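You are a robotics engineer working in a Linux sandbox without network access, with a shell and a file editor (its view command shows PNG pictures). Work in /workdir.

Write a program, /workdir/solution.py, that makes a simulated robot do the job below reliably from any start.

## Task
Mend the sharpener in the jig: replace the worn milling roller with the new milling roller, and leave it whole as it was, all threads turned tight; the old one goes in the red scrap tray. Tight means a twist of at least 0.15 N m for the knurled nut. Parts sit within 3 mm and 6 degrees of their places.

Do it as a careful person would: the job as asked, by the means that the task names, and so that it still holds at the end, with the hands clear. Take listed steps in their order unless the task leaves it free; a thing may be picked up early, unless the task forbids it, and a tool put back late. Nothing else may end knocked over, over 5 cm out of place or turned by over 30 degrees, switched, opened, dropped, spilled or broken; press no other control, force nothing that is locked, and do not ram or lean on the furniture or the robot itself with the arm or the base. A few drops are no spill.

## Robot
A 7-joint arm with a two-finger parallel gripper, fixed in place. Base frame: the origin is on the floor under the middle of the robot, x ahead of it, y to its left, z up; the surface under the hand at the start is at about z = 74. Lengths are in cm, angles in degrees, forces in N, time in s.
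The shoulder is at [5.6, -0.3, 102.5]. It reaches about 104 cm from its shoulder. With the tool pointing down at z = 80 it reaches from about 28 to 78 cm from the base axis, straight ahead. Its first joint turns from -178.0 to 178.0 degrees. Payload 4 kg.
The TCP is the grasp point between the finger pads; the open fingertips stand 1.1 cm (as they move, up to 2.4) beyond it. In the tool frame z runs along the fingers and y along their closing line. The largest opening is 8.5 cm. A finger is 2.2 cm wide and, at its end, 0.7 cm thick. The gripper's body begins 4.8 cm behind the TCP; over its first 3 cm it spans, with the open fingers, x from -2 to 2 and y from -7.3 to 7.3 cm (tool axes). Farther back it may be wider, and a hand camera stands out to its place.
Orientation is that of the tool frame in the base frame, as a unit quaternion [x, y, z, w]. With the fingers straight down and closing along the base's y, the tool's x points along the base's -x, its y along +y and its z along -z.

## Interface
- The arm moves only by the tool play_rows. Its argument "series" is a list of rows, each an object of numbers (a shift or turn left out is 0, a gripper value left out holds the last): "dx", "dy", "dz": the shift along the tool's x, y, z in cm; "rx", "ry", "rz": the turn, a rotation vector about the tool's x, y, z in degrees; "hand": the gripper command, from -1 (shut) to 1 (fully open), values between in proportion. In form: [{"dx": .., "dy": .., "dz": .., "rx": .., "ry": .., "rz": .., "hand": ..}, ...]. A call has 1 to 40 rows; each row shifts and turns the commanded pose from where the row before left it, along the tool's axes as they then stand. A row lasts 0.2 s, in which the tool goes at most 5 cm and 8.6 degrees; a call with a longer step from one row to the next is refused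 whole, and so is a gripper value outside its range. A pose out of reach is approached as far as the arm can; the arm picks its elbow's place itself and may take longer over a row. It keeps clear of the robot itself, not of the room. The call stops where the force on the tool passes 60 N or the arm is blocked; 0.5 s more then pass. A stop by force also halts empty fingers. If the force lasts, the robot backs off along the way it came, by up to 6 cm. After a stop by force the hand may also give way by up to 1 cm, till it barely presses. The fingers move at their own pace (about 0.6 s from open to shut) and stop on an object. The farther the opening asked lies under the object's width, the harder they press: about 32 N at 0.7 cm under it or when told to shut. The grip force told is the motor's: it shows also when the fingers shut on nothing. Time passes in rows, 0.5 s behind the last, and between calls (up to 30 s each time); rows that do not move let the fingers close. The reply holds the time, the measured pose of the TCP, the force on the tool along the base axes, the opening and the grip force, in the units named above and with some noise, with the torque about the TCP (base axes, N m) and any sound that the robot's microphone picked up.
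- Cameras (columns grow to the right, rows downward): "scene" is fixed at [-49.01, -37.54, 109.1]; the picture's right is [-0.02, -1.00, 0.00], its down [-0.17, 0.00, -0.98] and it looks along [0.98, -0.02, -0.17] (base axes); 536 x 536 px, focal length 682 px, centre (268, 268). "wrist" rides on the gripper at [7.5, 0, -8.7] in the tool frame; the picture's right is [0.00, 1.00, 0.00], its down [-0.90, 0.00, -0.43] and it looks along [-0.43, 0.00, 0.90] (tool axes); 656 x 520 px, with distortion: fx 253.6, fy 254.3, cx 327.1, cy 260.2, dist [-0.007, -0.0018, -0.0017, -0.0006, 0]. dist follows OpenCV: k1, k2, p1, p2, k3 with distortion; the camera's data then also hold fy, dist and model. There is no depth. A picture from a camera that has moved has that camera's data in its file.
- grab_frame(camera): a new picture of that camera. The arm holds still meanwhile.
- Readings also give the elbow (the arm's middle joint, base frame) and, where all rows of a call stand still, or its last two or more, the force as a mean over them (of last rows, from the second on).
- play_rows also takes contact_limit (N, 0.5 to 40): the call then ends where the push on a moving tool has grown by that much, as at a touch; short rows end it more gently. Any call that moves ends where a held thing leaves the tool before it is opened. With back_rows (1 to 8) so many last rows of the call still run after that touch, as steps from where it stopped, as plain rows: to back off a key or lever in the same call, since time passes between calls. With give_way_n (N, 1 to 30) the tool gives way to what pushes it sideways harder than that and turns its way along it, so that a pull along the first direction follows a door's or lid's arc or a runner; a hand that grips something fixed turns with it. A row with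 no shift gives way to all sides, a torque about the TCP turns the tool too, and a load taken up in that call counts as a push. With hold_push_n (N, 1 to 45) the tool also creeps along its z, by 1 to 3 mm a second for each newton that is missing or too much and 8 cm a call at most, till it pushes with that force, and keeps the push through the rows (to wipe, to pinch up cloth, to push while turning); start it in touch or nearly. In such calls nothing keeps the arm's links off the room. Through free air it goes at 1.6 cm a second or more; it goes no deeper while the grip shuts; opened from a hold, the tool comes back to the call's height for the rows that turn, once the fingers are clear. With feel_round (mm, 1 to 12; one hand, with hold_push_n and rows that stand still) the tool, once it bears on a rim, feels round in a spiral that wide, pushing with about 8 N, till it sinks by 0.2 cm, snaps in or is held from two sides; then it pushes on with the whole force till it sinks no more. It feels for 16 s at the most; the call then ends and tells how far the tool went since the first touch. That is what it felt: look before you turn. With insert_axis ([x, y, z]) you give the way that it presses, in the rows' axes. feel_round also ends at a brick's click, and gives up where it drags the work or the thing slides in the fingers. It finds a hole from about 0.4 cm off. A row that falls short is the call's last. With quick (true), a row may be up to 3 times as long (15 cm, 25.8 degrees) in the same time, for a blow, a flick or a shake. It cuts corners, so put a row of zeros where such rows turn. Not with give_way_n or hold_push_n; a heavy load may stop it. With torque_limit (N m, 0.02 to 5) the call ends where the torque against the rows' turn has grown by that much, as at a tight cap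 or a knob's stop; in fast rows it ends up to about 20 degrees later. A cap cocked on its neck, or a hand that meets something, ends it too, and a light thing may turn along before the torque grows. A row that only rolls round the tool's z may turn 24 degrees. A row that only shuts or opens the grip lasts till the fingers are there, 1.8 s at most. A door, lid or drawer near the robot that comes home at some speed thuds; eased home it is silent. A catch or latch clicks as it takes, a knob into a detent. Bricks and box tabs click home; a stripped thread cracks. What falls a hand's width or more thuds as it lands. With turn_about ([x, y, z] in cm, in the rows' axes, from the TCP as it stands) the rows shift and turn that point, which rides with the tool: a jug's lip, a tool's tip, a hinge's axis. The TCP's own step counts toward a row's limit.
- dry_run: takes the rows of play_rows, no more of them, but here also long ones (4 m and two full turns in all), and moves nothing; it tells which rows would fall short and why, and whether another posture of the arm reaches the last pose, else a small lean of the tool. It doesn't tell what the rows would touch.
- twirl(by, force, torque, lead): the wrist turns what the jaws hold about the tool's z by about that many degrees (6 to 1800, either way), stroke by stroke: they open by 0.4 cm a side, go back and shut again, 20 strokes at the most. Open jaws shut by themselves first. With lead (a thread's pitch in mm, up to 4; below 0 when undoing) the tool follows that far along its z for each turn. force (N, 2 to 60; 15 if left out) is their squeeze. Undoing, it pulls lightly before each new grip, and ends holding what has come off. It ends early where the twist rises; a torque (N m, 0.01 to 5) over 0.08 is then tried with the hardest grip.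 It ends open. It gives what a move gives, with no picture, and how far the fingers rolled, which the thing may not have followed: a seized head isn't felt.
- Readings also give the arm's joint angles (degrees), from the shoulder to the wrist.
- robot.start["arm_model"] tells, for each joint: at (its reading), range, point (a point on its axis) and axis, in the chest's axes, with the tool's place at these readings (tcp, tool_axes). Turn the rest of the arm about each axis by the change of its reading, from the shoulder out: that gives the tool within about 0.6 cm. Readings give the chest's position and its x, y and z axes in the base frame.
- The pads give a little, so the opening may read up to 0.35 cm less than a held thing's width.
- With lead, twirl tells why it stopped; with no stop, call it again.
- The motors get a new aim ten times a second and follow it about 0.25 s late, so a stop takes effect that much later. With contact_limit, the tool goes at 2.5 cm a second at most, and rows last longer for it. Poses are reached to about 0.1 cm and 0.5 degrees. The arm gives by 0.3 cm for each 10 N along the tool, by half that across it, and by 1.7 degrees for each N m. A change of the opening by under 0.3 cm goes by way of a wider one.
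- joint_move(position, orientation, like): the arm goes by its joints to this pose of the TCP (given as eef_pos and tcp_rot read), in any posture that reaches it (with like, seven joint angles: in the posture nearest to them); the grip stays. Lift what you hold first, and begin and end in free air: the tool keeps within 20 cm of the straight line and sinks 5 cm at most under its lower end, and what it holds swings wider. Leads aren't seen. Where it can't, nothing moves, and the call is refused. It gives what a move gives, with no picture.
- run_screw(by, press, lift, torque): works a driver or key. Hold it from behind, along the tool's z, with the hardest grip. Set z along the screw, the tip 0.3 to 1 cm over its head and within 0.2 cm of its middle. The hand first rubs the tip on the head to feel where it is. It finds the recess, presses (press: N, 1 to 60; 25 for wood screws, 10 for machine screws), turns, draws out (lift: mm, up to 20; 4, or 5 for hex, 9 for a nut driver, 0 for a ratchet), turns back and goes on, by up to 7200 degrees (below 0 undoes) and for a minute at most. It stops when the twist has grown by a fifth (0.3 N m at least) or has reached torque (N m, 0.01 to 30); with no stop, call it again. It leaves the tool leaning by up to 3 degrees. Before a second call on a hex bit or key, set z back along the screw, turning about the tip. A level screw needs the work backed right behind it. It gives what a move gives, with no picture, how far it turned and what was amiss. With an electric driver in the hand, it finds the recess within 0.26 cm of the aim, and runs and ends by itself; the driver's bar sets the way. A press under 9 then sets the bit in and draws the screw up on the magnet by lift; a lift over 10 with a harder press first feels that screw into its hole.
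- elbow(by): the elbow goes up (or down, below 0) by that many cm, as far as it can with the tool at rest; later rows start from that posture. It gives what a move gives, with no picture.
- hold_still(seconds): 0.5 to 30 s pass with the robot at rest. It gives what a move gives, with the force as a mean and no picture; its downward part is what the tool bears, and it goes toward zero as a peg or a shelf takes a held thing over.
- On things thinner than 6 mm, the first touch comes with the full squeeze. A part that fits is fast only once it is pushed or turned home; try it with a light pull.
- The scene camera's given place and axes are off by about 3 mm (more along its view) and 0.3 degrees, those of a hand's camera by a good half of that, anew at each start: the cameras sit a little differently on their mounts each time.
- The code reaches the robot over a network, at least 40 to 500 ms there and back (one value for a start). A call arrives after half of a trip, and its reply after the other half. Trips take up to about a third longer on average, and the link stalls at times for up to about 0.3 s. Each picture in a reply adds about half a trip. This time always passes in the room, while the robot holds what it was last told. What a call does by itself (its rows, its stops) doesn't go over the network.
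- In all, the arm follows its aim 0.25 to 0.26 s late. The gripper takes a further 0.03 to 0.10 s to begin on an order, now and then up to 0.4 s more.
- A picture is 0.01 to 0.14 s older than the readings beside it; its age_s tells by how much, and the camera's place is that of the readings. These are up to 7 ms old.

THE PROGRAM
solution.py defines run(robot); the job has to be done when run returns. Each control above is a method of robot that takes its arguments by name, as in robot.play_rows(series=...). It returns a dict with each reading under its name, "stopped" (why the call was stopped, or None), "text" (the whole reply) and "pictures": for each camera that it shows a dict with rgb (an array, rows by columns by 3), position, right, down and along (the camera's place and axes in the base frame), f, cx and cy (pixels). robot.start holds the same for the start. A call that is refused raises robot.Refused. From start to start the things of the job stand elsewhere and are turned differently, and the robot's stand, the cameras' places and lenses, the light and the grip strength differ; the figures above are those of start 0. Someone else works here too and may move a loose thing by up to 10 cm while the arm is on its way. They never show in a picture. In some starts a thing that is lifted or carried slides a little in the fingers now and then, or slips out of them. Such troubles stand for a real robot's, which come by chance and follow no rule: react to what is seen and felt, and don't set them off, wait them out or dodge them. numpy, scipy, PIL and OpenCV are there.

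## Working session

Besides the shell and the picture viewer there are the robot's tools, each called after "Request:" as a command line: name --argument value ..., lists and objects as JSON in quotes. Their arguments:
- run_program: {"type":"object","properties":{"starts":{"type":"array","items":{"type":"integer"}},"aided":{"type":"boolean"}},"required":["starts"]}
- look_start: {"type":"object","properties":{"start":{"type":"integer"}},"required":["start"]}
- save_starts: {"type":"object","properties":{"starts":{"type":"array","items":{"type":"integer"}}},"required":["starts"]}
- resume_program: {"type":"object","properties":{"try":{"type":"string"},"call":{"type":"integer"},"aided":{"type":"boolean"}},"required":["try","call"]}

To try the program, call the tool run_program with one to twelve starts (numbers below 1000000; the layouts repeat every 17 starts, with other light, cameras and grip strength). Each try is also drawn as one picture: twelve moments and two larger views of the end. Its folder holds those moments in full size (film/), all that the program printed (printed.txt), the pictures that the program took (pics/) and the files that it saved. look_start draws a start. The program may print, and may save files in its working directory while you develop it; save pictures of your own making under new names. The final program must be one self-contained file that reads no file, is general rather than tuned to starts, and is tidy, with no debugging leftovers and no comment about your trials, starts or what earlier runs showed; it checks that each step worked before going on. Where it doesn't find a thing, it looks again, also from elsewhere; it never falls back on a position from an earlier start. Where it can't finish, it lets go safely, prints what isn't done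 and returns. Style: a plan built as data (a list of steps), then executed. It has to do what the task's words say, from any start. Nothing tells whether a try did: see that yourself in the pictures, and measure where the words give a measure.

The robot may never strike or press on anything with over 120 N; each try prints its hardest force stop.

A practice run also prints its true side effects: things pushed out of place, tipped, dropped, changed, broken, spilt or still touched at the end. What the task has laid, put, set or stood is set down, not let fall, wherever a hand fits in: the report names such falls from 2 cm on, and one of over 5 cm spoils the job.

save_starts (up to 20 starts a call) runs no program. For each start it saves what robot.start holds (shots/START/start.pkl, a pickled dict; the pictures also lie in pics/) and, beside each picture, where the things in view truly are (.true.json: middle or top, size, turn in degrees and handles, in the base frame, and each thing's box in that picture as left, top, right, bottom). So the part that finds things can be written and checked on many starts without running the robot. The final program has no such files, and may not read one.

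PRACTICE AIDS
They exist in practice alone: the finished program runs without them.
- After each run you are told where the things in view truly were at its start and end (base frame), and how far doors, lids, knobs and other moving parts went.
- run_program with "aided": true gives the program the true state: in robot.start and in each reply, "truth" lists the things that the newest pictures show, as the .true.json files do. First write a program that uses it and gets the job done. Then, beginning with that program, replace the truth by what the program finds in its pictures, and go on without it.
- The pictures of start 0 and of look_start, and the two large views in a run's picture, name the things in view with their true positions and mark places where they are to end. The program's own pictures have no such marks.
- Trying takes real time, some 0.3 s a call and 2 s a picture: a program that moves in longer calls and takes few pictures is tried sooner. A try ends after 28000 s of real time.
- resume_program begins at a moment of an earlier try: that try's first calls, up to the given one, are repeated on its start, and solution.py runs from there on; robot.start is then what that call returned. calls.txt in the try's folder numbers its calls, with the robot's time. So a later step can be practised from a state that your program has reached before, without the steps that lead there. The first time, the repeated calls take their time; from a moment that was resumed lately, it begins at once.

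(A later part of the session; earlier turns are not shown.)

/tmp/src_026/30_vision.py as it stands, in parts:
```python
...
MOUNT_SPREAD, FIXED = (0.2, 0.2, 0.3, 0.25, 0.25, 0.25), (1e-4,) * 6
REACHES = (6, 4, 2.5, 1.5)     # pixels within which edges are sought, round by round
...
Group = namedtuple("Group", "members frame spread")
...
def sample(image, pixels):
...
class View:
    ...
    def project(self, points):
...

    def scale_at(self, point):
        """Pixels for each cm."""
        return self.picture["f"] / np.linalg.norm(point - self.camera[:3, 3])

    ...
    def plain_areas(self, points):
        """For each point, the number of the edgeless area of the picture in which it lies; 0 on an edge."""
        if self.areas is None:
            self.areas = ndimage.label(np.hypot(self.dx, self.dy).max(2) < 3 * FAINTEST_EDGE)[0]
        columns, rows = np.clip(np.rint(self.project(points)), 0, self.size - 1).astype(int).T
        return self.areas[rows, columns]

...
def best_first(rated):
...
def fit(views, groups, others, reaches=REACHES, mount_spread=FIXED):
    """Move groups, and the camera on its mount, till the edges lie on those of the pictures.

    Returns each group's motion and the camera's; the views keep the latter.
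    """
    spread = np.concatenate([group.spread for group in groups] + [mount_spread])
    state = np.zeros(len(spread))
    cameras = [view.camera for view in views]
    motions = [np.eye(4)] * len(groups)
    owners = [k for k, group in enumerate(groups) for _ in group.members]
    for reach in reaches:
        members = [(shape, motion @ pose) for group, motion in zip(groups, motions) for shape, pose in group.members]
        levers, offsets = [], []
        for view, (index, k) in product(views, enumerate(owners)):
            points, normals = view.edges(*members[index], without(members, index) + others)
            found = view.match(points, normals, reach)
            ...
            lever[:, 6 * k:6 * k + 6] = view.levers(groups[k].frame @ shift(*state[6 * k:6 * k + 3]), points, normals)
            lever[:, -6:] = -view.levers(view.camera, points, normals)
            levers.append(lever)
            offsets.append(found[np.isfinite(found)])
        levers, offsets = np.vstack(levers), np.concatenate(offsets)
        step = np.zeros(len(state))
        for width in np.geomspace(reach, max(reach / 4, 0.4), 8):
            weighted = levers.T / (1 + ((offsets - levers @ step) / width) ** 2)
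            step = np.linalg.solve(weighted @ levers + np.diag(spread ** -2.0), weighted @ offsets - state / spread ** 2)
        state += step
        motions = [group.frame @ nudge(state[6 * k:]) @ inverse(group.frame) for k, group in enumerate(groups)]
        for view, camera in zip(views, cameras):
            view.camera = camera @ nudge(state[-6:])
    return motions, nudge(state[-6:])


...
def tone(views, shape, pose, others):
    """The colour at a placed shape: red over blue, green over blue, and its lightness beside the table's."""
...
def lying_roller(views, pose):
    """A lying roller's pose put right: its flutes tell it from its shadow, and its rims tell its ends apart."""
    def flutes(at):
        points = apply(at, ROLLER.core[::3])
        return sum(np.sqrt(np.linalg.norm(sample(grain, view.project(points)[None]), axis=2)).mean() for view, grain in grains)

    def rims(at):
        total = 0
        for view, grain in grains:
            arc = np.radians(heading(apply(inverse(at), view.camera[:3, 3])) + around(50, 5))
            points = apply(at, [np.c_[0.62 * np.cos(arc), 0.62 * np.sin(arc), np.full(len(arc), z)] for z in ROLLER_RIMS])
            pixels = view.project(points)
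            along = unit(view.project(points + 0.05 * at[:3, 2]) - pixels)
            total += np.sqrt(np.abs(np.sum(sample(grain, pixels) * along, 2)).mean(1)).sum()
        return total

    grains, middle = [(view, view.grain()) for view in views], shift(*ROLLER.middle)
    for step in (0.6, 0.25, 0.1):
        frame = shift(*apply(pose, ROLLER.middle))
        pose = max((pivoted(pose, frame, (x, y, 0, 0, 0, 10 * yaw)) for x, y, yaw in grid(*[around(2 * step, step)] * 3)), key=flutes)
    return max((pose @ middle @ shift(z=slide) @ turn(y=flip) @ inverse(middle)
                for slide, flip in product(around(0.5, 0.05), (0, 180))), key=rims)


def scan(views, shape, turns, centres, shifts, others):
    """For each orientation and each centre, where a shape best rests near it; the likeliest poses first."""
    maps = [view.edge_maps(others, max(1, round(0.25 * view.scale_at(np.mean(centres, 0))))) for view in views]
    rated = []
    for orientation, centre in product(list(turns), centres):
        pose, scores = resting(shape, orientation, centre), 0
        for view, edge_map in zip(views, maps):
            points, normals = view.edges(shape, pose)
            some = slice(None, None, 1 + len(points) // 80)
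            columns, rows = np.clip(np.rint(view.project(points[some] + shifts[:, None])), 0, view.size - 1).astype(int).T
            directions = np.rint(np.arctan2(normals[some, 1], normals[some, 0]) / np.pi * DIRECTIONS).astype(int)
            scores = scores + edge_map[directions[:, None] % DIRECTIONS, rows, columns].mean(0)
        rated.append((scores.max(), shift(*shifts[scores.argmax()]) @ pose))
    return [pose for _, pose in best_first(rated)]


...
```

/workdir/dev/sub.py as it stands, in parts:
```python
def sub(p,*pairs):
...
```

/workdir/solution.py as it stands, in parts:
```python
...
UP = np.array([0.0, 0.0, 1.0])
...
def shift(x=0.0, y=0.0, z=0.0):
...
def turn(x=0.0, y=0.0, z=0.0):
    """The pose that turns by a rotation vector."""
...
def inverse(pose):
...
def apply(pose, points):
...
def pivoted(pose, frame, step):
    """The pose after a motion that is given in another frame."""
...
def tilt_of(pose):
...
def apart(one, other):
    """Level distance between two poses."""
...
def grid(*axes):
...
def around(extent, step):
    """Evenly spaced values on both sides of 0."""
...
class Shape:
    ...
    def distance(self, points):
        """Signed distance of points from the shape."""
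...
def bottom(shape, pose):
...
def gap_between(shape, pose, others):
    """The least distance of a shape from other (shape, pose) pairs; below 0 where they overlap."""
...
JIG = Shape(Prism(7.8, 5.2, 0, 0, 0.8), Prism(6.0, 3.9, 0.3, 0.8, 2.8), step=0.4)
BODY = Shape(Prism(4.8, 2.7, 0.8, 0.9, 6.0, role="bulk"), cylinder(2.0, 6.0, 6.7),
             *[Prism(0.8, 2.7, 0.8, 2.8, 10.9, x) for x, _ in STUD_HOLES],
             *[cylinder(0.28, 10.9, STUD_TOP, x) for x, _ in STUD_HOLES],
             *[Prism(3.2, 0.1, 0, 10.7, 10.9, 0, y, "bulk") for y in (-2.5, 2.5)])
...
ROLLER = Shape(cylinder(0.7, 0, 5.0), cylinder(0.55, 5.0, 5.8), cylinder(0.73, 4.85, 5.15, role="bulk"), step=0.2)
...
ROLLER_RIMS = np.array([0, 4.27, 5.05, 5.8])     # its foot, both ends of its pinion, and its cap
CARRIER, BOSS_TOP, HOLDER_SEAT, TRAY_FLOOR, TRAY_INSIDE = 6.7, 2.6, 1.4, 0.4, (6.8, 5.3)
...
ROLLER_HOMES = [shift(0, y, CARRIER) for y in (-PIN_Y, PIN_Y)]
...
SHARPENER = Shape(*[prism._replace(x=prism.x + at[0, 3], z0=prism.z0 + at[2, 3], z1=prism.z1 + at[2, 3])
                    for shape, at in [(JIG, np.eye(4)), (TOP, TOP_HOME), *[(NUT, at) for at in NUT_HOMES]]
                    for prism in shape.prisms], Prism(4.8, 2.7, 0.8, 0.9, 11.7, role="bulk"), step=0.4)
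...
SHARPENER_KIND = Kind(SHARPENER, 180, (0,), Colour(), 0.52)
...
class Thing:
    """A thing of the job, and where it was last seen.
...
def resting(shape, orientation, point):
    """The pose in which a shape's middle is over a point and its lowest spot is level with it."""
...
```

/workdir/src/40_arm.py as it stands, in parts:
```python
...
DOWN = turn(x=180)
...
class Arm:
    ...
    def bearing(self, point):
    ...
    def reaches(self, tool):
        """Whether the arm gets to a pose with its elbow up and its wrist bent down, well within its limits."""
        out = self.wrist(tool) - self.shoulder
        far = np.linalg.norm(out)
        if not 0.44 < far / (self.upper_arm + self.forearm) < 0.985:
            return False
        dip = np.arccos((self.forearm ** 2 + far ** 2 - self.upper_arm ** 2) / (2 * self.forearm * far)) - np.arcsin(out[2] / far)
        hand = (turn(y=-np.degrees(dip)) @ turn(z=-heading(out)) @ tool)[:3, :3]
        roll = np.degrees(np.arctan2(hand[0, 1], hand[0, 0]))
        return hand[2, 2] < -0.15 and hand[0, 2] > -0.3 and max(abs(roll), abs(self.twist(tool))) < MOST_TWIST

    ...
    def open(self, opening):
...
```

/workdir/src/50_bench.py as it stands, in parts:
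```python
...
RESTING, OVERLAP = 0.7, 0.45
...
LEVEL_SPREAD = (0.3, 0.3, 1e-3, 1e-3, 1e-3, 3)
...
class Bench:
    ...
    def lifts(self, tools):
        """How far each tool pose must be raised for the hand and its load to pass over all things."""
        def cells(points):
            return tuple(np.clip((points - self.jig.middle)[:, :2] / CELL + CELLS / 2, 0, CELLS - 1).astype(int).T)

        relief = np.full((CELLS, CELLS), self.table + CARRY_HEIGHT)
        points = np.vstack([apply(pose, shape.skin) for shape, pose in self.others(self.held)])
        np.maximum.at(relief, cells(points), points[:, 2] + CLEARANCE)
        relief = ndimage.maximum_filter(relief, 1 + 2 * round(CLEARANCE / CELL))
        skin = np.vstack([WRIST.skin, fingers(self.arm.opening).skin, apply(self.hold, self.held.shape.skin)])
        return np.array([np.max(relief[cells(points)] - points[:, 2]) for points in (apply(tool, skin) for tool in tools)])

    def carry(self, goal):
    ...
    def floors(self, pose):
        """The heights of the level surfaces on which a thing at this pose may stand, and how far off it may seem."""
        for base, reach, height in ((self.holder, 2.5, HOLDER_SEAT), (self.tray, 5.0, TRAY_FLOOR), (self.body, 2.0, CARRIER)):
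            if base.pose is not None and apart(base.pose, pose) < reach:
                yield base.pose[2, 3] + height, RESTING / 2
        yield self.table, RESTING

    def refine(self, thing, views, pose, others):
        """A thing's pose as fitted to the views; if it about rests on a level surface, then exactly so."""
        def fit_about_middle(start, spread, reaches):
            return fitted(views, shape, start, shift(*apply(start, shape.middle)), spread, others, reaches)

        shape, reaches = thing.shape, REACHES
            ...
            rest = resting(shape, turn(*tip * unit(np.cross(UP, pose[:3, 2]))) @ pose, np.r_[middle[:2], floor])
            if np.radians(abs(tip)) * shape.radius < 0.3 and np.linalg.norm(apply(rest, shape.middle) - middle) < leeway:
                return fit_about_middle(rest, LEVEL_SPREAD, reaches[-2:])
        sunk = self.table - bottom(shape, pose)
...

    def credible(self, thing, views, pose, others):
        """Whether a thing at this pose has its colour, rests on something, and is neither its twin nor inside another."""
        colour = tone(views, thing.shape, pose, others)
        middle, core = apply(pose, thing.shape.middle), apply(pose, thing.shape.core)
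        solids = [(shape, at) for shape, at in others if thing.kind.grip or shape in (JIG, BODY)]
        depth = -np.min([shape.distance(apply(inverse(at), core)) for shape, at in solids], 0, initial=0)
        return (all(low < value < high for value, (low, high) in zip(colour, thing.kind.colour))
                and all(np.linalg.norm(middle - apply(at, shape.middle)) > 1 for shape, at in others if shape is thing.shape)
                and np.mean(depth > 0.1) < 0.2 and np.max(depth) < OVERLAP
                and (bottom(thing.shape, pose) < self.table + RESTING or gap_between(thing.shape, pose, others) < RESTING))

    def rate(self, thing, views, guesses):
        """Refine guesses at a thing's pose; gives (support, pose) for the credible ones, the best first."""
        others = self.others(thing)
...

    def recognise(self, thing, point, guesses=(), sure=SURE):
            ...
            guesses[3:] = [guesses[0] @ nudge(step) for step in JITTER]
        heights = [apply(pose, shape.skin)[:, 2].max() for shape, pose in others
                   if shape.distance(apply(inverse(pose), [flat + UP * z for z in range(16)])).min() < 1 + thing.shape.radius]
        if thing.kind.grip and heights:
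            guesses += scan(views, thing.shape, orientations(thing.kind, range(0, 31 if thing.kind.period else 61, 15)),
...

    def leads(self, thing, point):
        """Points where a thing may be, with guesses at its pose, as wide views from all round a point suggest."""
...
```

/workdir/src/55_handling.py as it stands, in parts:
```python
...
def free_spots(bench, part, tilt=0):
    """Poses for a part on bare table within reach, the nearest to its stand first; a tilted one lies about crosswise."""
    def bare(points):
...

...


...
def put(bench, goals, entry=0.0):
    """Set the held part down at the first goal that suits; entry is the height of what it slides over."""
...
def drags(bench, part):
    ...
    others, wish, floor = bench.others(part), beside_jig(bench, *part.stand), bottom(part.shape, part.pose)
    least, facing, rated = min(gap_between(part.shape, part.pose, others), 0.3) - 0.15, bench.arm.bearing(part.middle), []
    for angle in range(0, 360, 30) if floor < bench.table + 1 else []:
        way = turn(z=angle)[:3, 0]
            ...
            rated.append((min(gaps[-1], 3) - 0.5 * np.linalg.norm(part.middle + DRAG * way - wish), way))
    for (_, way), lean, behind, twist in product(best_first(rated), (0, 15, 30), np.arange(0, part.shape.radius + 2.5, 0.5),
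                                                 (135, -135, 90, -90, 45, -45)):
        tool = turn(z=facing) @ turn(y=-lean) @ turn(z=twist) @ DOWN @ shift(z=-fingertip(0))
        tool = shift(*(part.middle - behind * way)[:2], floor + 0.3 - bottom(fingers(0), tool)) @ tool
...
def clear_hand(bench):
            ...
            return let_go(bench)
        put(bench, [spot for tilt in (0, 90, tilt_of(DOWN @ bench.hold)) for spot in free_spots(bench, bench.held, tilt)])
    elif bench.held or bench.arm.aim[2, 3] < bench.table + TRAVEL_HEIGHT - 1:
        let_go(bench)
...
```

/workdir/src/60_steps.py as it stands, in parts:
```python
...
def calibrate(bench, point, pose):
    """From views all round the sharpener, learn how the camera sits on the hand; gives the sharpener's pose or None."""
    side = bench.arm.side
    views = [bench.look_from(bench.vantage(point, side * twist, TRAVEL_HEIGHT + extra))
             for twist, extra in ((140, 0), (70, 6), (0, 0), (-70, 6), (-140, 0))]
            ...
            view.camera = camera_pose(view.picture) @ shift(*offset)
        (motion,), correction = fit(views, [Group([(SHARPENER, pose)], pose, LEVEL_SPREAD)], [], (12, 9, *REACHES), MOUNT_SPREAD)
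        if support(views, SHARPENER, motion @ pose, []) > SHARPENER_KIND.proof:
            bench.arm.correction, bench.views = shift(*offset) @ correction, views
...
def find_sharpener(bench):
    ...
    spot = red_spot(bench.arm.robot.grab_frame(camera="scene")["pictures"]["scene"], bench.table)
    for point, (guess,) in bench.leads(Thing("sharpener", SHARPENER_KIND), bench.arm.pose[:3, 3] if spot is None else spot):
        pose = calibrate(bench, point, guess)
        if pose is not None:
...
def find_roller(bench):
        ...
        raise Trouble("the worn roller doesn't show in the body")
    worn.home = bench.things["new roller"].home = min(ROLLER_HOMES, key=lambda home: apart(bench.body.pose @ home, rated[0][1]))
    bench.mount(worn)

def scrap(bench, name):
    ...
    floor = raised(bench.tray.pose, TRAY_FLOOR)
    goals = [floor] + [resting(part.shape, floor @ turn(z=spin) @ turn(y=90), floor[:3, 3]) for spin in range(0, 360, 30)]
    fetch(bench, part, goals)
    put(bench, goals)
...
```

Request:
run_program --starts '[0]' --aided true

```text
start 0: the program ran to its end; ended at 41 s after 7 calls; force stops 0; side effects: none; picture: runs/027_start0/film.png
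truly, at the start (base frame, cm): new milling roller middle [18.8, -51.5, 78.3], turned -140.0 degrees; ring gear middle [39.6, -38.2, 85.3], turned -135.0 degrees; sharpener top middle [39.6, -38.2, 87.0], turned -135.0 degrees; knurled nut middle [42.4, -35.3, 88.3], turned -135.0 degrees; knurled nut middle [36.8, -41.0, 88.3], turned -135.0 degrees; worn milling roller middle [38.8, -37.4, 83.6], turned -135.0 degrees; red scrap tray top [29.7, -56.6, 74.4], turned -135.0 degrees; sharpener body middle [39.6, -38.2, 81.5], turned -135.0 degrees; roller holder middle [18.8, -51.5, 75.6], turned -140.0 degrees
truly, at the end (base frame, cm): new milling roller middle [18.8, -51.5, 78.3], turned -140.0 degrees; ring gear middle [39.6, -38.2, 85.3], turned -135.0 degrees; sharpener top middle [39.6, -38.2, 87.0], turned -135.0 degrees; knurled nut middle [42.4, -35.3, 88.3], turned -135.0 degrees; knurled nut middle [36.8, -41.0, 88.3], turned -135.0 degrees; worn milling roller middle [38.8, -37.4, 83.6], turned -135.0 degrees; red scrap tray top [29.7, -56.6, 74.4], turned -135.0 degrees; sharpener body middle [39.6, -38.2, 81.5], turned -135.0 degrees; scrap tray middle [29.7, -56.6, 75.4], turned -135.0 degrees; roller holder middle [18.8, -51.5, 75.6], turned -140.0 degrees; leaflet middle [63.2, -68.1, 87.3], turned -141.0 degrees
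<class 'list'> <class 'list'>
[-128.1, -1.7, -108.6, 95.9, -1.8, 83.6, 80.4] [35.73, -7.47, 110.01]
cleared [-128.1, -1.7, -108.6, 95.9, -1.8, 83.6, 80.4] [35.73, -7.47, 110.01] time_s: 9.9
eef_pos: [35.73, -7.47, 110.01]
tcp_rot: [0.863, 0.504, 0.001, -0.002]
force: [-0.2, 0.4, 0.4]
torque: [0.01, 0.0, -0.02]
width: 8.53
grasp_force: 0.2
joint angles: [-128.1, -1.7, -108.6, 95.9, -1.8, 83.6, 80.4]
elbow: [6.27, 2.33, 144.54]
chest position: [0.01, -0.01, 102.47]
chest axes
trouble the arm fell short of its way [-175.3, -34.5, -89.1, 85.4, -34.8, 94.1, 118.4] [34.45, -28.08, 107.83]
cleared [-49.0, 12.1, 29.4, 76.2, -6.0, 93.1, -102.6] [19.01, -37.84, 114.31] time_s: 24.8
eef_pos: [19.01, -37.84, 114.31]
tcp_rot: [0.002, 1.0, -0.001, 0.001]
force: [-0.2, 0.2, -0.2]
torque: [-0.01, 0.0, 0.0]
width: 8.53
grasp_force: 0.0
joint angles: [-49.0, 12.1, 29.4, 76.2, -6.0, 93.1, -102.6]
elbow: [11.45, -7.29, 143.62]
chest position: [0.01, -0.01, 102.47]
chest axe
70 [-61.6, 29.0, -6.1, 65.4, 3.1, 86.0, 71.3] [33.09, -43.71, 106.05]
145 [-67.9, 35.7, -23.5, 56.7, 13.6, 90.1, 138.6] [35.9, -45.84, 105.96]
-145 [-35.2, 36.3, 39.0, 58.1, -22.0, 92.0, -132.5] [38.86, -43.91, 106.04]
```

```bash
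cd /workdir; python - <<'E'
exec(open('/workdir/dev/sub.py').read())
sub('30_vision.py',
("""            step = np.linalg.solve(weighted @ levers + np.diag(spread ** -2.0), weighted @ offsets - state / spread ** 2)
""","""            step = np.linalg.solve(weighted @ levers + np.diag(stiffness), weighted @ offsets - stiffness * state)
"""),
("""    spread = np.concatenate([group.spread for group in groups] + [mount_spread])
    state = np.zeros(len(spread))
""","""    stiffness = np.concatenate([group.spread for group in groups] + [mount_spread]) ** -2.0
    state = np.zeros(len(stiffness))
"""),
("""        return sum(np.sqrt(np.linalg.norm(sample(grain, view.project(points)[None]), axis=2)).mean() for view, grain in grains)
""","""        return sum(np.sqrt(np.linalg.norm(sample(grain, view.project(points)[None]), axis=2)).mean()
                   for view, grain in grains)
"""),
("""            points = apply(at, [np.c_[0.62 * np.cos(arc), 0.62 * np.sin(arc), np.full(len(arc), z)] for z in ROLLER_RIMS])
""","""            rim = 0.62 * np.c_[np.cos(arc), np.sin(arc), np.zeros(len(arc))]
            points = apply(at, [rim + z * UP for z in ROLLER_RIMS])
"""),
("""        frame = shift(*apply(pose, ROLLER.middle))
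        pose = max((pivoted(pose, frame, (x, y, 0, 0, 0, 10 * yaw)) for x, y, yaw in grid(*[around(2 * step, step)] * 3)), key=flutes)
""","""        frame, trials = shift(*apply(pose, ROLLER.middle)), grid(*[around(2 * step, step)] * 3)
        pose = max((pivoted(pose, frame, (x, y, 0, 0, 0, 10 * yaw)) for x, y, yaw in trials), key=flutes)
"""),
("""            columns, rows = np.clip(np.rint(view.project(points[some] + shifts[:, None])), 0, view.size - 1).astype(int).T
""","""            columns, rows = view.pixels(points[some] + shifts[:, None])
"""),
("""        columns, rows = np.clip(np.rint(self.project(points)), 0, self.size - 1).astype(int).T
""","""        columns, rows = self.pixels(points)
"""),
("""    def scale_at(self""","""    def pixels(self, points):
        \"\"\"The columns and the rows of the pixels nearest to some points.\"\"\"
        return np.clip(np.rint(self.project(points)), 0, self.size - 1).astype(int).T

    def scale_at(self"""))
sub('40_arm.py',
("""        dip = np.arccos((self.forearm ** 2 + far ** 2 - self.upper_arm ** 2) / (2 * self.forearm * far)) - np.arcsin(out[2] / far)
""","""        bend = np.arccos((self.forearm ** 2 + far ** 2 - self.upper_arm ** 2) / (2 * self.forearm * far))
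        dip = bend - np.arcsin(out[2] / far)
"""))
sub('50_bench.py',
("""        return np.array([np.max(relief[cells(points)] - points[:, 2]) for points in (apply(tool, skin) for tool in tools)])
""","""        swept = [apply(tool, skin) for tool in tools]
        return np.array([np.max(relief[cells(points)] - points[:, 2]) for points in swept])
"""),
("""        for base, reach, height in ((self.holder, 2.5, HOLDER_SEAT), (self.tray, 5.0, TRAY_FLOOR), (self.body, 2.0, CARRIER)):
""","""        bases = ((self.holder, 2.5, HOLDER_SEAT), (self.tray, 5.0, TRAY_FLOOR), (self.body, 2.0, CARRIER))
        for base, reach, height in bases:
"""),
("""            if np.radians(abs(tip)) * shape.radius < 0.3 and np.linalg.norm(apply(rest, shape.middle) - middle) < leeway:
""","""            off = np.linalg.norm(apply(rest, shape.middle) - middle)
            if np.radians(abs(tip)) * shape.radius < 0.3 and off < leeway:
"""),
(("    def credible(","    def rate("),'''    def credible(self, thing, views, pose, others):
        """Whether a thing at this pose has its colour, rests on something, and takes no other thing's room."""
        shape, colour = thing.shape, tone(views, thing.shape, pose, others)
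        middle, core = apply(pose, shape.middle), apply(pose, shape.core)
        twins = [apply(at, shape.middle) for other, at in others if other is shape]
        solids = [(other, at) for other, at in others if thing.kind.grip or other in (JIG, BODY)]
        depth = -np.min([other.distance(apply(inverse(at), core)) for other, at in solids], 0, initial=0)
        return (all(low < value < high for value, (low, high) in zip(colour, thing.kind.colour))
                and all(np.linalg.norm(middle - twin) > 1 for twin in twins)
                and np.mean(depth > 0.1) < 0.2 and np.max(depth) < OVERLAP
                and (bottom(shape, pose) < self.table + RESTING or gap_between(shape, pose, others) < RESTING))

'''),
("""        heights = [apply(pose, shape.skin)[:, 2].max() for shape, pose in others
                   if shape.distance(apply(inverse(pose), [flat + UP * z for z in range(16)])).min() < 1 + thing.shape.radius]
""","""        plumb = [flat + UP * z for z in range(16)]
        heights = [apply(pose, shape.skin)[:, 2].max() for shape, pose in others
                   if shape.distance(apply(inverse(pose), plumb)).min() < 1 + thing.shape.radius]
"""))
sub('55_handling.py',
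('''"""Poses for a part on bare table within reach, the nearest to its stand first; a tilted one lies about crosswise."""''',
 '''"""Poses for a part on bare table within reach, the nearest to its stand first; a tilted one lies crosswise."""'''),
("""    least, facing, rated = min(gap_between(part.shape, part.pose, others), 0.3) - 0.15, bench.arm.bearing(part.middle), []
""","""    least = min(gap_between(part.shape, part.pose, others), 0.3) - 0.15
    facing, rated = bench.arm.bearing(part.middle), []
"""),
("""    for (_, way), lean, behind, twist in product(best_first(rated), (0, 15, 30), np.arange(0, part.shape.radius + 2.5, 0.5),
                                                 (135, -135, 90, -90, 45, -45)):
""","""    offsets, twists = np.arange(0, part.shape.radius + 2.5, 0.5), (135, -135, 90, -90, 45, -45)
    for (_, way), lean, behind, twist in product(best_first(rated), (0, 15, 30), offsets, twists):
"""),
("""        put(bench, [spot for tilt in (0, 90, tilt_of(DOWN @ bench.hold)) for spot in free_spots(bench, bench.held, tilt)])
""","""        tilts = (0, 90, tilt_of(DOWN @ bench.hold))
        put(bench, [spot for tilt in tilts for spot in free_spots(bench, bench.held, tilt)])
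"""))
sub('60_steps.py',
("""        (motion,), correction = fit(views, [Group([(SHARPENER, pose)], pose, LEVEL_SPREAD)], [], (12, 9, *REACHES), MOUNT_SPREAD)
""","""        (motion,), correction = fit(views, [group], [], (12, 9, *REACHES), MOUNT_SPREAD)
"""),
("""    side = bench.arm.side
    views = [bench.look_from""","""    side, group = bench.arm.side, Group([(SHARPENER, pose)], pose, LEVEL_SPREAD)
    views = [bench.look_from"""),
("""    for point, (guess,) in bench.leads(Thing("sharpener", SHARPENER_KIND), bench.arm.pose[:3, 3] if spot is None else spot):
""","""    near = bench.arm.pose[:3, 3] if spot is None else spot
    for point, (guess,) in bench.leads(Thing("sharpener", SHARPENER_KIND), near):
"""),
("""    worn.home = bench.things["new roller"].home = min(ROLLER_HOMES, key=lambda home: apart(bench.body.pose @ home, rated[0][1]))
""","""    worn.home = min(ROLLER_HOMES, key=lambda home: apart(bench.body.pose @ home, rated[0][1]))
    bench.things["new roller"].home = worn.home
"""),
("""    goals = [floor] + [resting(part.shape, floor @ turn(z=spin) @ turn(y=90), floor[:3, 3]) for spin in range(0, 360, 30)]
""","""    lying = [resting(part.shape, floor @ turn(z=spin) @ turn(y=90), floor[:3, 3]) for spin in range(0, 360, 30)]
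    goals = [floor, *lying]
"""))
E
awk 'length>120{print FILENAME":"FNR": "$0}' src/*.py
dev/build.sh final
python - <<'E'
import ast,re,collections
s=open('/workdir/solution.py').read(); t=ast.parse(s)
names=collections.Counter(n.id for n in ast.walk(t) if isinstance(n,ast.Name) and isinstance(n.ctx,ast.Load))
attrs=collections.Counter(n.attr for n in ast.walk(t) if isinstance(n,ast.Attribute) and isinstance(n.ctx,ast.Load))
for n in t.body:
    if isinstance(n,ast.Assign):
        for x in ast.walk(n):
            if isinstance(x,ast.Name) and isinstance(x.ctx,ast.Store) and not names[x.id]: print('unused',x.id)
    if isinstance(n,(ast.FunctionDef,ast.ClassDef)) and not names[n.name]: print('unused',n.name)
    if isinstance(n,ast.ClassDef):
        for m in n.body:
            if isinstance(m,ast.FunctionDef) and not attrs[m.name] and m.name!='__init__': print('unused method',m.name)
E
python -m pyflakes solution.py 2>&1 | head; ls dev
```

```text
1613 solution.py
unused _
unused _
unused _
unused _
unused run
python3.13: No module named pyflakes
build.sh
core.py
d1.py
d2.py
dims.py
e1.py
e2.py
lg.sh
lib0.py
mont.py
pp.sh
replay.py
resume.py
stress.py
sub.py
t1.py
t10.py
t11.py
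t12.py
t13.py
t14.py
t15.py
t16.py
t17.py
t18.py
t19.py
t2.py
t20.py
t21.py
t22.py
t23.py
t24.py
t3.py
t4.py
t5.py
t6.py
t7.py
t8.py
t9.py
trace.py
```

```bash
cd /workdir; grep -n "spread" src/30_vision.py; rm -rf /tmp/src_028; cp -r src /tmp/src_028; cp solution.py /tmp/solution_028.py
```

```text
13:Group = namedtuple("Group", "members frame spread")
150:def fit(views, groups, others, reaches=REACHES, mount_spread=FIXED):
155:    stiffness = np.concatenate([group.spread for group in groups] + [mount_spread]) ** -2.0
184:def fitted(views, shape, pose, frame, spread, others, reaches=REACHES):
186:    return fit(views, [Group([(shape, pose)], frame, spread)], others, reaches)[0][0] @ pose
```

Request:
run_program --starts '[29,30,31,32,33,34,35,36,37,38,39,40]'

```text
start 29: the program ran to its end; ended at 1542 s after 629 calls; force stops 0; side effects: none; picture: runs/028_start29/film.png
truly, at the start (base frame, cm): new milling roller middle [20.5, -57.4, 78.3], turned -138.0 degrees; ring gear middle [36.1, -55.9, 85.3], turned -135.0 degrees; sharpener top middle [36.1, -55.9, 87.0], turned -135.0 degrees; knurled nut middle [38.9, -53.0, 88.3], turned -135.0 degrees; knurled nut middle [33.2, -58.7, 88.3], turned -135.0 degrees; worn milling roller middle [35.3, -55.1, 83.6], turned -135.0 degrees; red scrap tray top [26.2, -74.2, 74.4], turned -135.0 degrees
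truly, at the end (base frame, cm): new milling roller middle [35.3, -55.0, 83.6], turned -131.0 degrees; ring gear middle [36.1, -55.8, 85.3], turned -136.0 degrees; sharpener top middle [36.1, -55.8, 87.0], turned -136.0 degrees; knurled nut middle [39.0, -53.0, 88.3], turned -44.0 degrees; knurled nut middle [33.2, -58.6, 88.3], turned -39.0 degrees; worn milling roller middle [26.4, -74.3, 77.3], turned -150.0 degrees; red scrap tray top [26.2, -74.2, 74.4], turned -135.0 degrees; sharpener body middle [36.1, -55.8, 81.5], turned -136.0 degrees; scrap tray middle [26.2, -74.2, 75.4], turned -135.0 degrees; roller holder middle [20.5, -57.4, 75.6], turned -138.0 degrees; leaflet middle [58.1, -77.4, 87.3], turned -124.0 degrees
The sharpener is mended.

start 30: the program ran to its end; ended at 1481 s after 611 calls; force stops 0; side effects: none; picture: runs/028_start30/film.png
truly, at the start (base frame, cm): new milling roller middle [31.8, -53.4, 78.3], turned -125.0 degrees; ring gear middle [46.7, -52.3, 85.3], turned -135.0 degrees; sharpener top middle [46.7, -52.3, 87.0], turned -135.0 degrees; knurled nut middle [49.5, -49.5, 88.3], turned -135.0 degrees; knurled nut middle [43.9, -55.1, 88.3], turned -135.0 degrees; worn milling roller middle [45.9, -51.5, 83.6], turned -135.0 degrees; red scrap tray top [36.8, -70.7, 74.4], turned -135.0 degrees
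truly, at the end (base frame, cm): new milling roller middle [46.0, -51.5, 83.6], turned -119.0 degrees; ring gear middle [46.7, -52.2, 85.3], turned -136.0 degrees; sharpener top middle [46.7, -52.3, 87.0], turned -136.0 degrees; knurled nut middle [49.6, -49.5, 88.3], turned -29.0 degrees; knurled nut middle [43.8, -55.1, 88.3], turned -36.0 degrees; worn milling roller middle [36.9, -70.8, 77.3], turned -150.0 degrees; red scrap tray top [36.8, -70.7, 74.4], turned -135.0 degrees; sharpener body middle [46.7, -52.3, 81.5], turned -136.0 degrees; roller holder middle [31.8, -53.3, 75.6], turned -125.0 degrees; scrap tray middle [36.8, -70.7, 75.4], turned -135.0 degrees; leaflet middle [66.8, -74.9, 87.3], turned -134.0 degrees
The sharpener is mended.

start 31: the program ran to its end; ended at 1368 s after 617 calls; force stops 0; side effects: none; picture: runs/028_start31/film.png
truly, at the start (base frame, cm): new milling roller middle [34.8, -36.4, 78.3], turned -160.0 degrees; ring gear middle [50.2, -41.7, 85.3], turned -135.0 degrees; sharpener top middle [50.2, -41.7, 87.0], turned -135.0 degrees; knurled nut middle [53.0, -38.9, 88.3], turned -135.0 degrees; knurled nut middle [47.4, -44.5, 88.3], turned -135.0 degrees; worn milling roller middle [49.4, -40.9, 83.6], turned -135.0 degrees; red scrap tray top [40.3, -60.1, 74.4], turned -135.0 degrees
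truly, at the end (base frame, cm): new milling roller middle [49.5, -40.9, 83.6], turned -160.0 degrees; ring gear middle [50.2, -41.7, 85.3], turned -136.0 degrees; sharpener top middle [50.2, -41.7, 87.0], turned -136.0 degrees; knurled nut middle [53.1, -38.9, 88.3], turned -50.0 degrees; knurled nut middle [47.4, -44.5, 88.3], turned -48.0 degrees; worn milling roller middle [40.4, -60.0, 77.3], turned -165.0 degrees; red scrap tray top [40.3, -60.1, 74.4], turned -135.0 degrees; scrap tray middle [40.3, -60.1, 75.4], turned -135.0 degrees; sharpener body middle [50.2, -41.7, 81.5], turned -136.0 degrees; roller holder middle [34.8, -36.3, 75.6], turned -160.0 degrees; leaflet middle [79.3, -58.3, 87.3], turned -143.0 degrees
The sharpener is mended.

start 32: the program ran to its end; ended at 1400 s after 635 calls; force stops 0; side effects: none; picture: runs/028_start32/film.png
truly, at the start (base frame, cm): new milling roller middle [19.5, -54.9, 78.3], turned -146.0 degrees; ring gear middle [36.1, -55.9, 85.3], turned -135.0 degrees; sharpener top middle [36.1, -55.9, 87.0], turned -135.0 degrees; knurled nut middle [38.9, -53.0, 88.3], turned -135.0 degrees; knurled nut middle [33.2, -58.7, 88.3], turned -135.0 degrees; worn milling roller middle [35.3, -55.1, 83.6], turned -135.0 degrees; red scrap tray top [26.2, -74.2, 74.4], turned -135.0 degrees
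truly, at the end (base frame, cm): new milling roller middle [35.3, -55.1, 83.6], turned -145.0 degrees; ring gear middle [36.1, -55.8, 85.3], turned -136.0 degrees; sharpener top middle [36.1, -55.8, 87.0], turned -136.0 degrees; knurled nut middle [39.0, -53.0, 88.3], turned -40.0 degrees; knurled nut middle [33.2, -58.6, 88.3], turned -51.0 degrees; worn milling roller middle [26.4, -74.2, 77.3], turned -136.0 degrees; red scrap tray top [26.2, -74.2, 74.4], turned -135.0 degrees; sharpener body middle [36.1, -55.8, 81.5], turned -136.0 degrees; scrap tray middle [26.2, -74.2, 75.4], turned -135.0 degrees; roller holder middle [19.5, -55.0, 75.6], turned -146.0 degrees; leaflet middle [57.4, -80.9, 87.3], turned -116.0 degrees
The sharpener is mended.

start 33: the program ran to its end; ended at 1352 s after 633 calls; force stops 0; side effects: none; picture: runs/028_start33/film.png
truly, at the start (base frame, cm): new milling roller middle [23.5, -54.7, 78.3], turned -129.0 degrees; ring gear middle [43.1, -55.9, 85.3], turned -135.0 degrees; sharpener top middle [43.1, -55.9, 87.0], turned -135.0 degrees; knurled nut middle [46.0, -53.0, 88.3], turned -135.0 degrees; knurled nut middle [40.3, -58.7, 88.3], turned -135.0 degrees; worn milling roller middle [42.4, -55.1, 83.6], turned -135.0 degrees; red scrap tray top [33.2, -74.2, 74.4], turned -135.0 degrees; sharpener body middle [43.1, -55.9, 81.5], turned -135.0 degrees; roller holder middle [23.5, -54.7, 75.6], turned -129.0 degrees
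truly, at the end (base frame, cm): new milling roller middle [42.4, -55.0, 83.6], turned -113.0 degrees; ring gear middle [43.1, -55.9, 85.3], turned -136.0 degrees; sharpener top middle [43.1, -55.9, 87.0], turned -136.0 degrees; knurled nut middle [46.0, -53.0, 88.3], turned -38.0 degrees; knurled nut middle [40.3, -58.6, 88.3], turned -50.0 degrees; worn milling roller middle [33.2, -74.3, 77.3], turned -120.0 degrees; red scrap tray top [33.2, -74.2, 74.4], turned -135.0 degrees; sharpener body middle [43.2, -55.8, 81.5], turned -136.0 degrees; roller holder middle [23.5, -54.7, 75.6], turned -129.0 degrees; scrap tray middle [33.2, -74.2, 75.4], turned -135.0 degrees; leaflet middle [51.7, -79.0, 87.3], turned -135.0 degrees
The sharpener is mended.

start 34: the program ran to its end; ended at 1356 s after 660 calls; force stops 0; side effects: none; picture: runs/028_start34/film.png
truly, at the start (base frame, cm): new milling roller middle [18.8, -51.5, 78.3], turned -140.0 degrees; ring gear middle [39.6, -38.2, 85.3], turned -135.0 degrees; sharpener top middle [39.6, -38.2, 87.0], turned -135.0 degrees; knurled nut middle [42.4, -35.3, 88.3], turned -135.0 degrees; knurled nut middle [36.8, -41.0, 88.3], turned -135.0 degrees; worn milling roller middle [38.8, -37.4, 83.6], turned -135.0 degrees; red scrap tray top [29.7, -56.6, 74.4], turned -135.0 degrees; sharpener body middle [39.6, -38.2, 81.5], turned -135.0 degrees
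truly, at the end (base frame, cm): new milling roller middle [38.8, -37.4, 83.6], turned -104.0 degrees; ring gear middle [39.5, -38.2, 85.3], turned -136.0 degrees; sharpener top middle [39.5, -38.2, 87.0], turned -136.0 degrees; knurled nut middle [42.4, -35.4, 88.3], turned -50.0 degrees; knurled nut middle [36.7, -41.0, 88.3], turned -38.0 degrees; worn milling roller middle [29.7, -56.4, 77.3], turned -150.0 degrees; red scrap tray top [29.7, -56.6, 74.4], turned -135.0 degrees; scrap tray middle [29.7, -56.6, 75.4], turned -135.0 degrees; roller holder middle [18.8, -51.5, 75.6], turned -140.0 degrees; sharpener body middle [39.6, -38.2, 81.5], turned -136.0 degrees; leaflet middle [63.2, -68.1, 87.3], turned -141.0 degrees
put on the top: the part slipped out of the fingers
The sharpener is mended.

start 35: the program ran to its end; ended at 1434 s after 606 calls; force stops 0; side effects: none; picture: runs/028_start35/film.png
truly, at the start (base frame, cm): new milling roller middle [23.9, -54.3, 78.3], turned -102.0 degrees; ring gear middle [43.1, -41.7, 85.3], turned -135.0 degrees; sharpener top middle [43.1, -41.7, 87.0], turned -135.0 degrees; knurled nut middle [46.0, -38.9, 88.3], turned -135.0 degrees; knurled nut middle [40.3, -44.5, 88.3], turned -135.0 degrees; worn milling roller middle [42.4, -40.9, 83.6], turned -135.0 degrees; red scrap tray top [33.2, -60.1, 74.4], turned -135.0 degrees; roller holder middle [23.9, -54.3, 75.6], turned -102.0 degrees; sharpener body middle [43.1, -41.7, 81.5], turned -135.0 degrees
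truly, at the end (base frame, cm): new milling roller middle [42.4, -40.9, 83.6], turned -72.0 degrees; ring gear middle [43.1, -41.7, 85.3], turned -136.0 degrees; sharpener top middle [43.1, -41.7, 87.0], turned -136.0 degrees; knurled nut middle [46.0, -38.9, 88.3], turned -55.0 degrees; knurled nut middle [40.3, -44.5, 88.3], turned -37.0 degrees; worn milling roller middle [33.2, -59.9, 77.3], turned -150.0 degrees; red scrap tray top [33.2, -60.1, 74.4], turned -135.0 degrees; scrap tray middle [33.2, -60.1, 75.4], turned -135.0 degrees; roller holder middle [23.9, -54.3, 75.6], turned -102.0 degrees; sharpener body middle [43.2, -41.7, 81.5], turned -136.0 degrees; leaflet middle [72.6, -56.3, 87.3], turned -147.0 degrees
The sharpener is mended.

start 36: the program ran to its end; ended at 1425 s after 655 calls; force stops 0; side effects: none; picture: runs/028_start36/film.png
truly, at the start (base frame, cm): new milling roller middle [24.7, -48.4, 78.3], turned -110.0 degrees; ring gear middle [43.1, -48.8, 85.3], turned -135.0 degrees; sharpener top middle [43.1, -48.8, 87.0], turned -135.0 degrees; knurled nut middle [46.0, -46.0, 88.3], turned -135.0 degrees; knurled nut middle [40.3, -51.6, 88.3], turned -135.0 degrees; worn milling roller middle [42.4, -48.0, 83.6], turned -135.0 degrees; red scrap tray top [33.2, -67.2, 74.4], turned -135.0 degrees; roller holder middle [24.7, -48.4, 75.6], turned -110.0 degrees
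truly, at the end (base frame, cm): new milling roller middle [42.4, -48.0, 83.6], turned -98.0 degrees; ring gear middle [43.1, -48.8, 85.3], turned -136.0 degrees; sharpener top middle [43.2, -48.7, 87.0], turned -136.0 degrees; knurled nut middle [46.0, -46.0, 88.3], turned -33.0 degrees; knurled nut middle [40.3, -51.6, 88.3], turned -50.0 degrees; worn milling roller middle [33.2, -67.2, 77.3], turned -150.0 degrees; red scrap tray top [33.2, -67.2, 74.4], turned -135.0 degrees; scrap tray middle [33.2, -67.2, 75.4], turned -135.0 degrees; sharpener body middle [43.1, -48.8, 81.5], turned -136.0 degrees; roller holder middle [24.7, -48.4, 75.6], turned -110.0 degrees; leaflet middle [64.4, -74.0, 87.3], turned -132.0 degrees
put on the top: the top is no longer where it was
The sharpener is mended.

start 37: the program ran to its end; ended at 1340 s after 595 calls; force stops 0; side effects: none; picture: runs/028_start37/film.png
truly, at the start (base frame, cm): new milling roller middle [11.3, -47.1, 78.3], turned -135.0 degrees; ring gear middle [32.5, -45.2, 85.3], turned -135.0 degrees; sharpener top middle [32.5, -45.2, 87.0], turned -135.0 degrees; knurled nut middle [35.4, -42.4, 88.3], turned -135.0 degrees; knurled nut middle [29.7, -48.1, 88.3], turned -135.0 degrees; worn milling roller middle [31.8, -44.5, 83.6], turned -135.0 degrees; red scrap tray top [22.6, -63.6, 74.4], turned -135.0 degrees; roller holder middle [11.3, -47.1, 75.6], turned -135.0 degrees
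truly, at the end (base frame, cm): new milling roller middle [31.8, -44.4, 83.6], turned -106.0 degrees; ring gear middle [32.6, -45.2, 85.3], turned -136.0 degrees; sharpener top middle [32.6, -45.3, 87.0], turned -136.0 degrees; knurled nut middle [35.4, -42.4, 88.3], turned -53.0 degrees; knurled nut middle [29.7, -48.0, 88.3], turned -45.0 degrees; worn milling roller middle [22.6, -63.6, 77.3], turned -150.0 degrees; red scrap tray top [22.6, -63.6, 74.4], turned -135.0 degrees; scrap tray middle [22.6, -63.6, 75.4], turned -135.0 degrees; sharpener body middle [32.6, -45.2, 81.5], turned -136.0 degrees; roller holder middle [11.3, -47.1, 75.6], turned -135.0 degrees; leaflet middle [56.1, -52.0, 87.3], turned -135.0 degrees
The sharpener is mended.

start 38: the program ran to its end; ended at 1896 s after 813 calls; force stops 0; side effects: none; picture: runs/028_start38/film.png
truly, at the start (base frame, cm): new milling roller middle [22.7, -56.8, 78.3], turned -100.0 degrees; ring gear middle [39.6, -52.3, 85.3], turned -135.0 degrees; sharpener top middle [39.6, -52.3, 87.0], turned -135.0 degrees; knurled nut middle [42.4, -49.5, 88.3], turned -135.0 degrees; knurled nut middle [36.8, -55.1, 88.3], turned -135.0 degrees; worn milling roller middle [38.8, -51.5, 83.6], turned -135.0 degrees; red scrap tray top [29.7, -70.7, 74.4], turned -135.0 degrees; sharpener body middle [39.6, -52.3, 81.5], turned -135.0 degrees; roller holder middle [22.7, -56.8, 75.6], turned -100.0 degrees
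truly, at the end (base frame, cm): new milling roller middle [38.8, -51.5, 83.6], turned -76.0 degrees; ring gear middle [39.5, -52.4, 85.3], turned -136.0 degrees; sharpener top middle [39.5, -52.4, 87.0], turned -136.0 degrees; knurled nut middle [42.5, -49.5, 88.3], turned -96.0 degrees; knurled nut middle [36.7, -55.1, 88.3], turned -30.0 degrees; worn milling roller middle [29.8, -70.8, 77.3], turned -120.0 degrees; red scrap tray top [29.7, -70.7, 74.4], turned -135.0 degrees; scrap tray middle [29.7, -70.7, 75.4], turned -135.0 degrees; sharpener body middle [39.6, -52.3, 81.5], turned -136.0 degrees; roller holder middle [22.7, -56.7, 75.6], turned -100.0 degrees; leaflet middle [61.8, -57.9, 87.3], turned -132.0 degrees
screw on the first nut: the part slipped out of the fingers
screw on the first nut: the part slipped out of the fingers
screw on the first nut: the fingers don't get round the first nut
screw on the first nut: the part slipped out of the fingers
screw on the first nut: the first nut is no longer where it was
The sharpener is mended.

start 39: the program ran to its end; ended at 1272 s after 610 calls; force stops 0; side effects: none; picture: runs/028_start39/film.png
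truly, at the start (base frame, cm): new milling roller middle [27.7, -49.2, 78.3], turned -126.0 degrees; ring gear middle [43.1, -41.7, 85.3], turned -135.0 degrees; sharpener top middle [43.1, -41.7, 87.0], turned -135.0 degrees; knurled nut middle [46.0, -38.9, 88.3], turned -135.0 degrees; knurled nut middle [40.3, -44.5, 88.3], turned -135.0 degrees; worn milling roller middle [42.4, -40.9, 83.6], turned -135.0 degrees; red scrap tray top [33.2, -60.1, 74.4], turned -135.0 degrees
truly, at the end (base frame, cm): new milling roller middle [42.4, -40.9, 83.6], turned -91.0 degrees; ring gear middle [43.1, -41.7, 85.3], turned -136.0 degrees; sharpener top middle [43.1, -41.7, 87.0], turned -136.0 degrees; knurled nut middle [46.0, -38.9, 88.3], turned -44.0 degrees; knurled nut middle [40.3, -44.5, 88.3], turned -39.0 degrees; worn milling roller middle [33.3, -60.0, 77.3], turned -150.0 degrees; red scrap tray top [33.2, -60.1, 74.4], turned -135.0 degrees; scrap tray middle [33.2, -60.1, 75.4], turned -135.0 degrees; roller holder middle [27.7, -49.2, 75.6], turned -126.0 degrees; sharpener body middle [43.2, -41.7, 81.5], turned -136.0 degrees; leaflet middle [70.3, -59.0, 87.3], turned -122.0 degrees
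The sharpener is mended.

start 40: the program ran to its end; ended at 1542 s after 636 calls; force stops 0; side effects: none; picture: runs/028_start40/film.png
truly, at the start (base frame, cm): new milling roller middle [32.3, -56.9, 78.3], turned -170.0 degrees; ring gear middle [50.2, -48.8, 85.3], turned -135.0 degrees; sharpener top middle [50.2, -48.8, 87.0], turned -135.0 degrees; knurled nut middle [53.0, -46.0, 88.3], turned -135.0 degrees; knurled nut middle [47.4, -51.6, 88.3], turned -135.0 degrees; worn milling roller middle [49.4, -48.0, 83.6], turned -135.0 degrees; red scrap tray top [40.3, -67.2, 74.4], turned -135.0 degrees; roller holder middle [32.3, -56.9, 75.6], turned -170.0 degrees; sharpener body middle [50.2, -48.8, 81.5], turned -135.0 degrees
truly, at the end (base frame, cm): new milling roller middle [49.4, -48.0, 83.6], turned -138.0 degrees; ring gear middle [50.1, -48.8, 85.3], turned -136.0 degrees; sharpener top middle [50.1, -48.8, 87.0], turned -136.0 degrees; knurled nut middle [53.1, -46.0, 88.3], turned -23.0 degrees; knurled nut middle [47.3, -51.6, 88.3], turned -45.0 degrees; worn milling roller middle [40.2, -67.1, 77.3], turned -150.0 degrees; red scrap tray top [40.3, -67.2, 74.4], turned -135.0 degrees; roller holder middle [32.2, -56.9, 75.6], turned -170.0 degrees; scrap tray middle [40.3, -67.2, 75.4], turned -135.0 degrees; sharpener body middle [50.2, -48.8, 81.5], turned -136.0 degrees; leaflet middle [70.1, -77.1, 87.3], turned -141.0 degrees
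The sharpener is mended.
```

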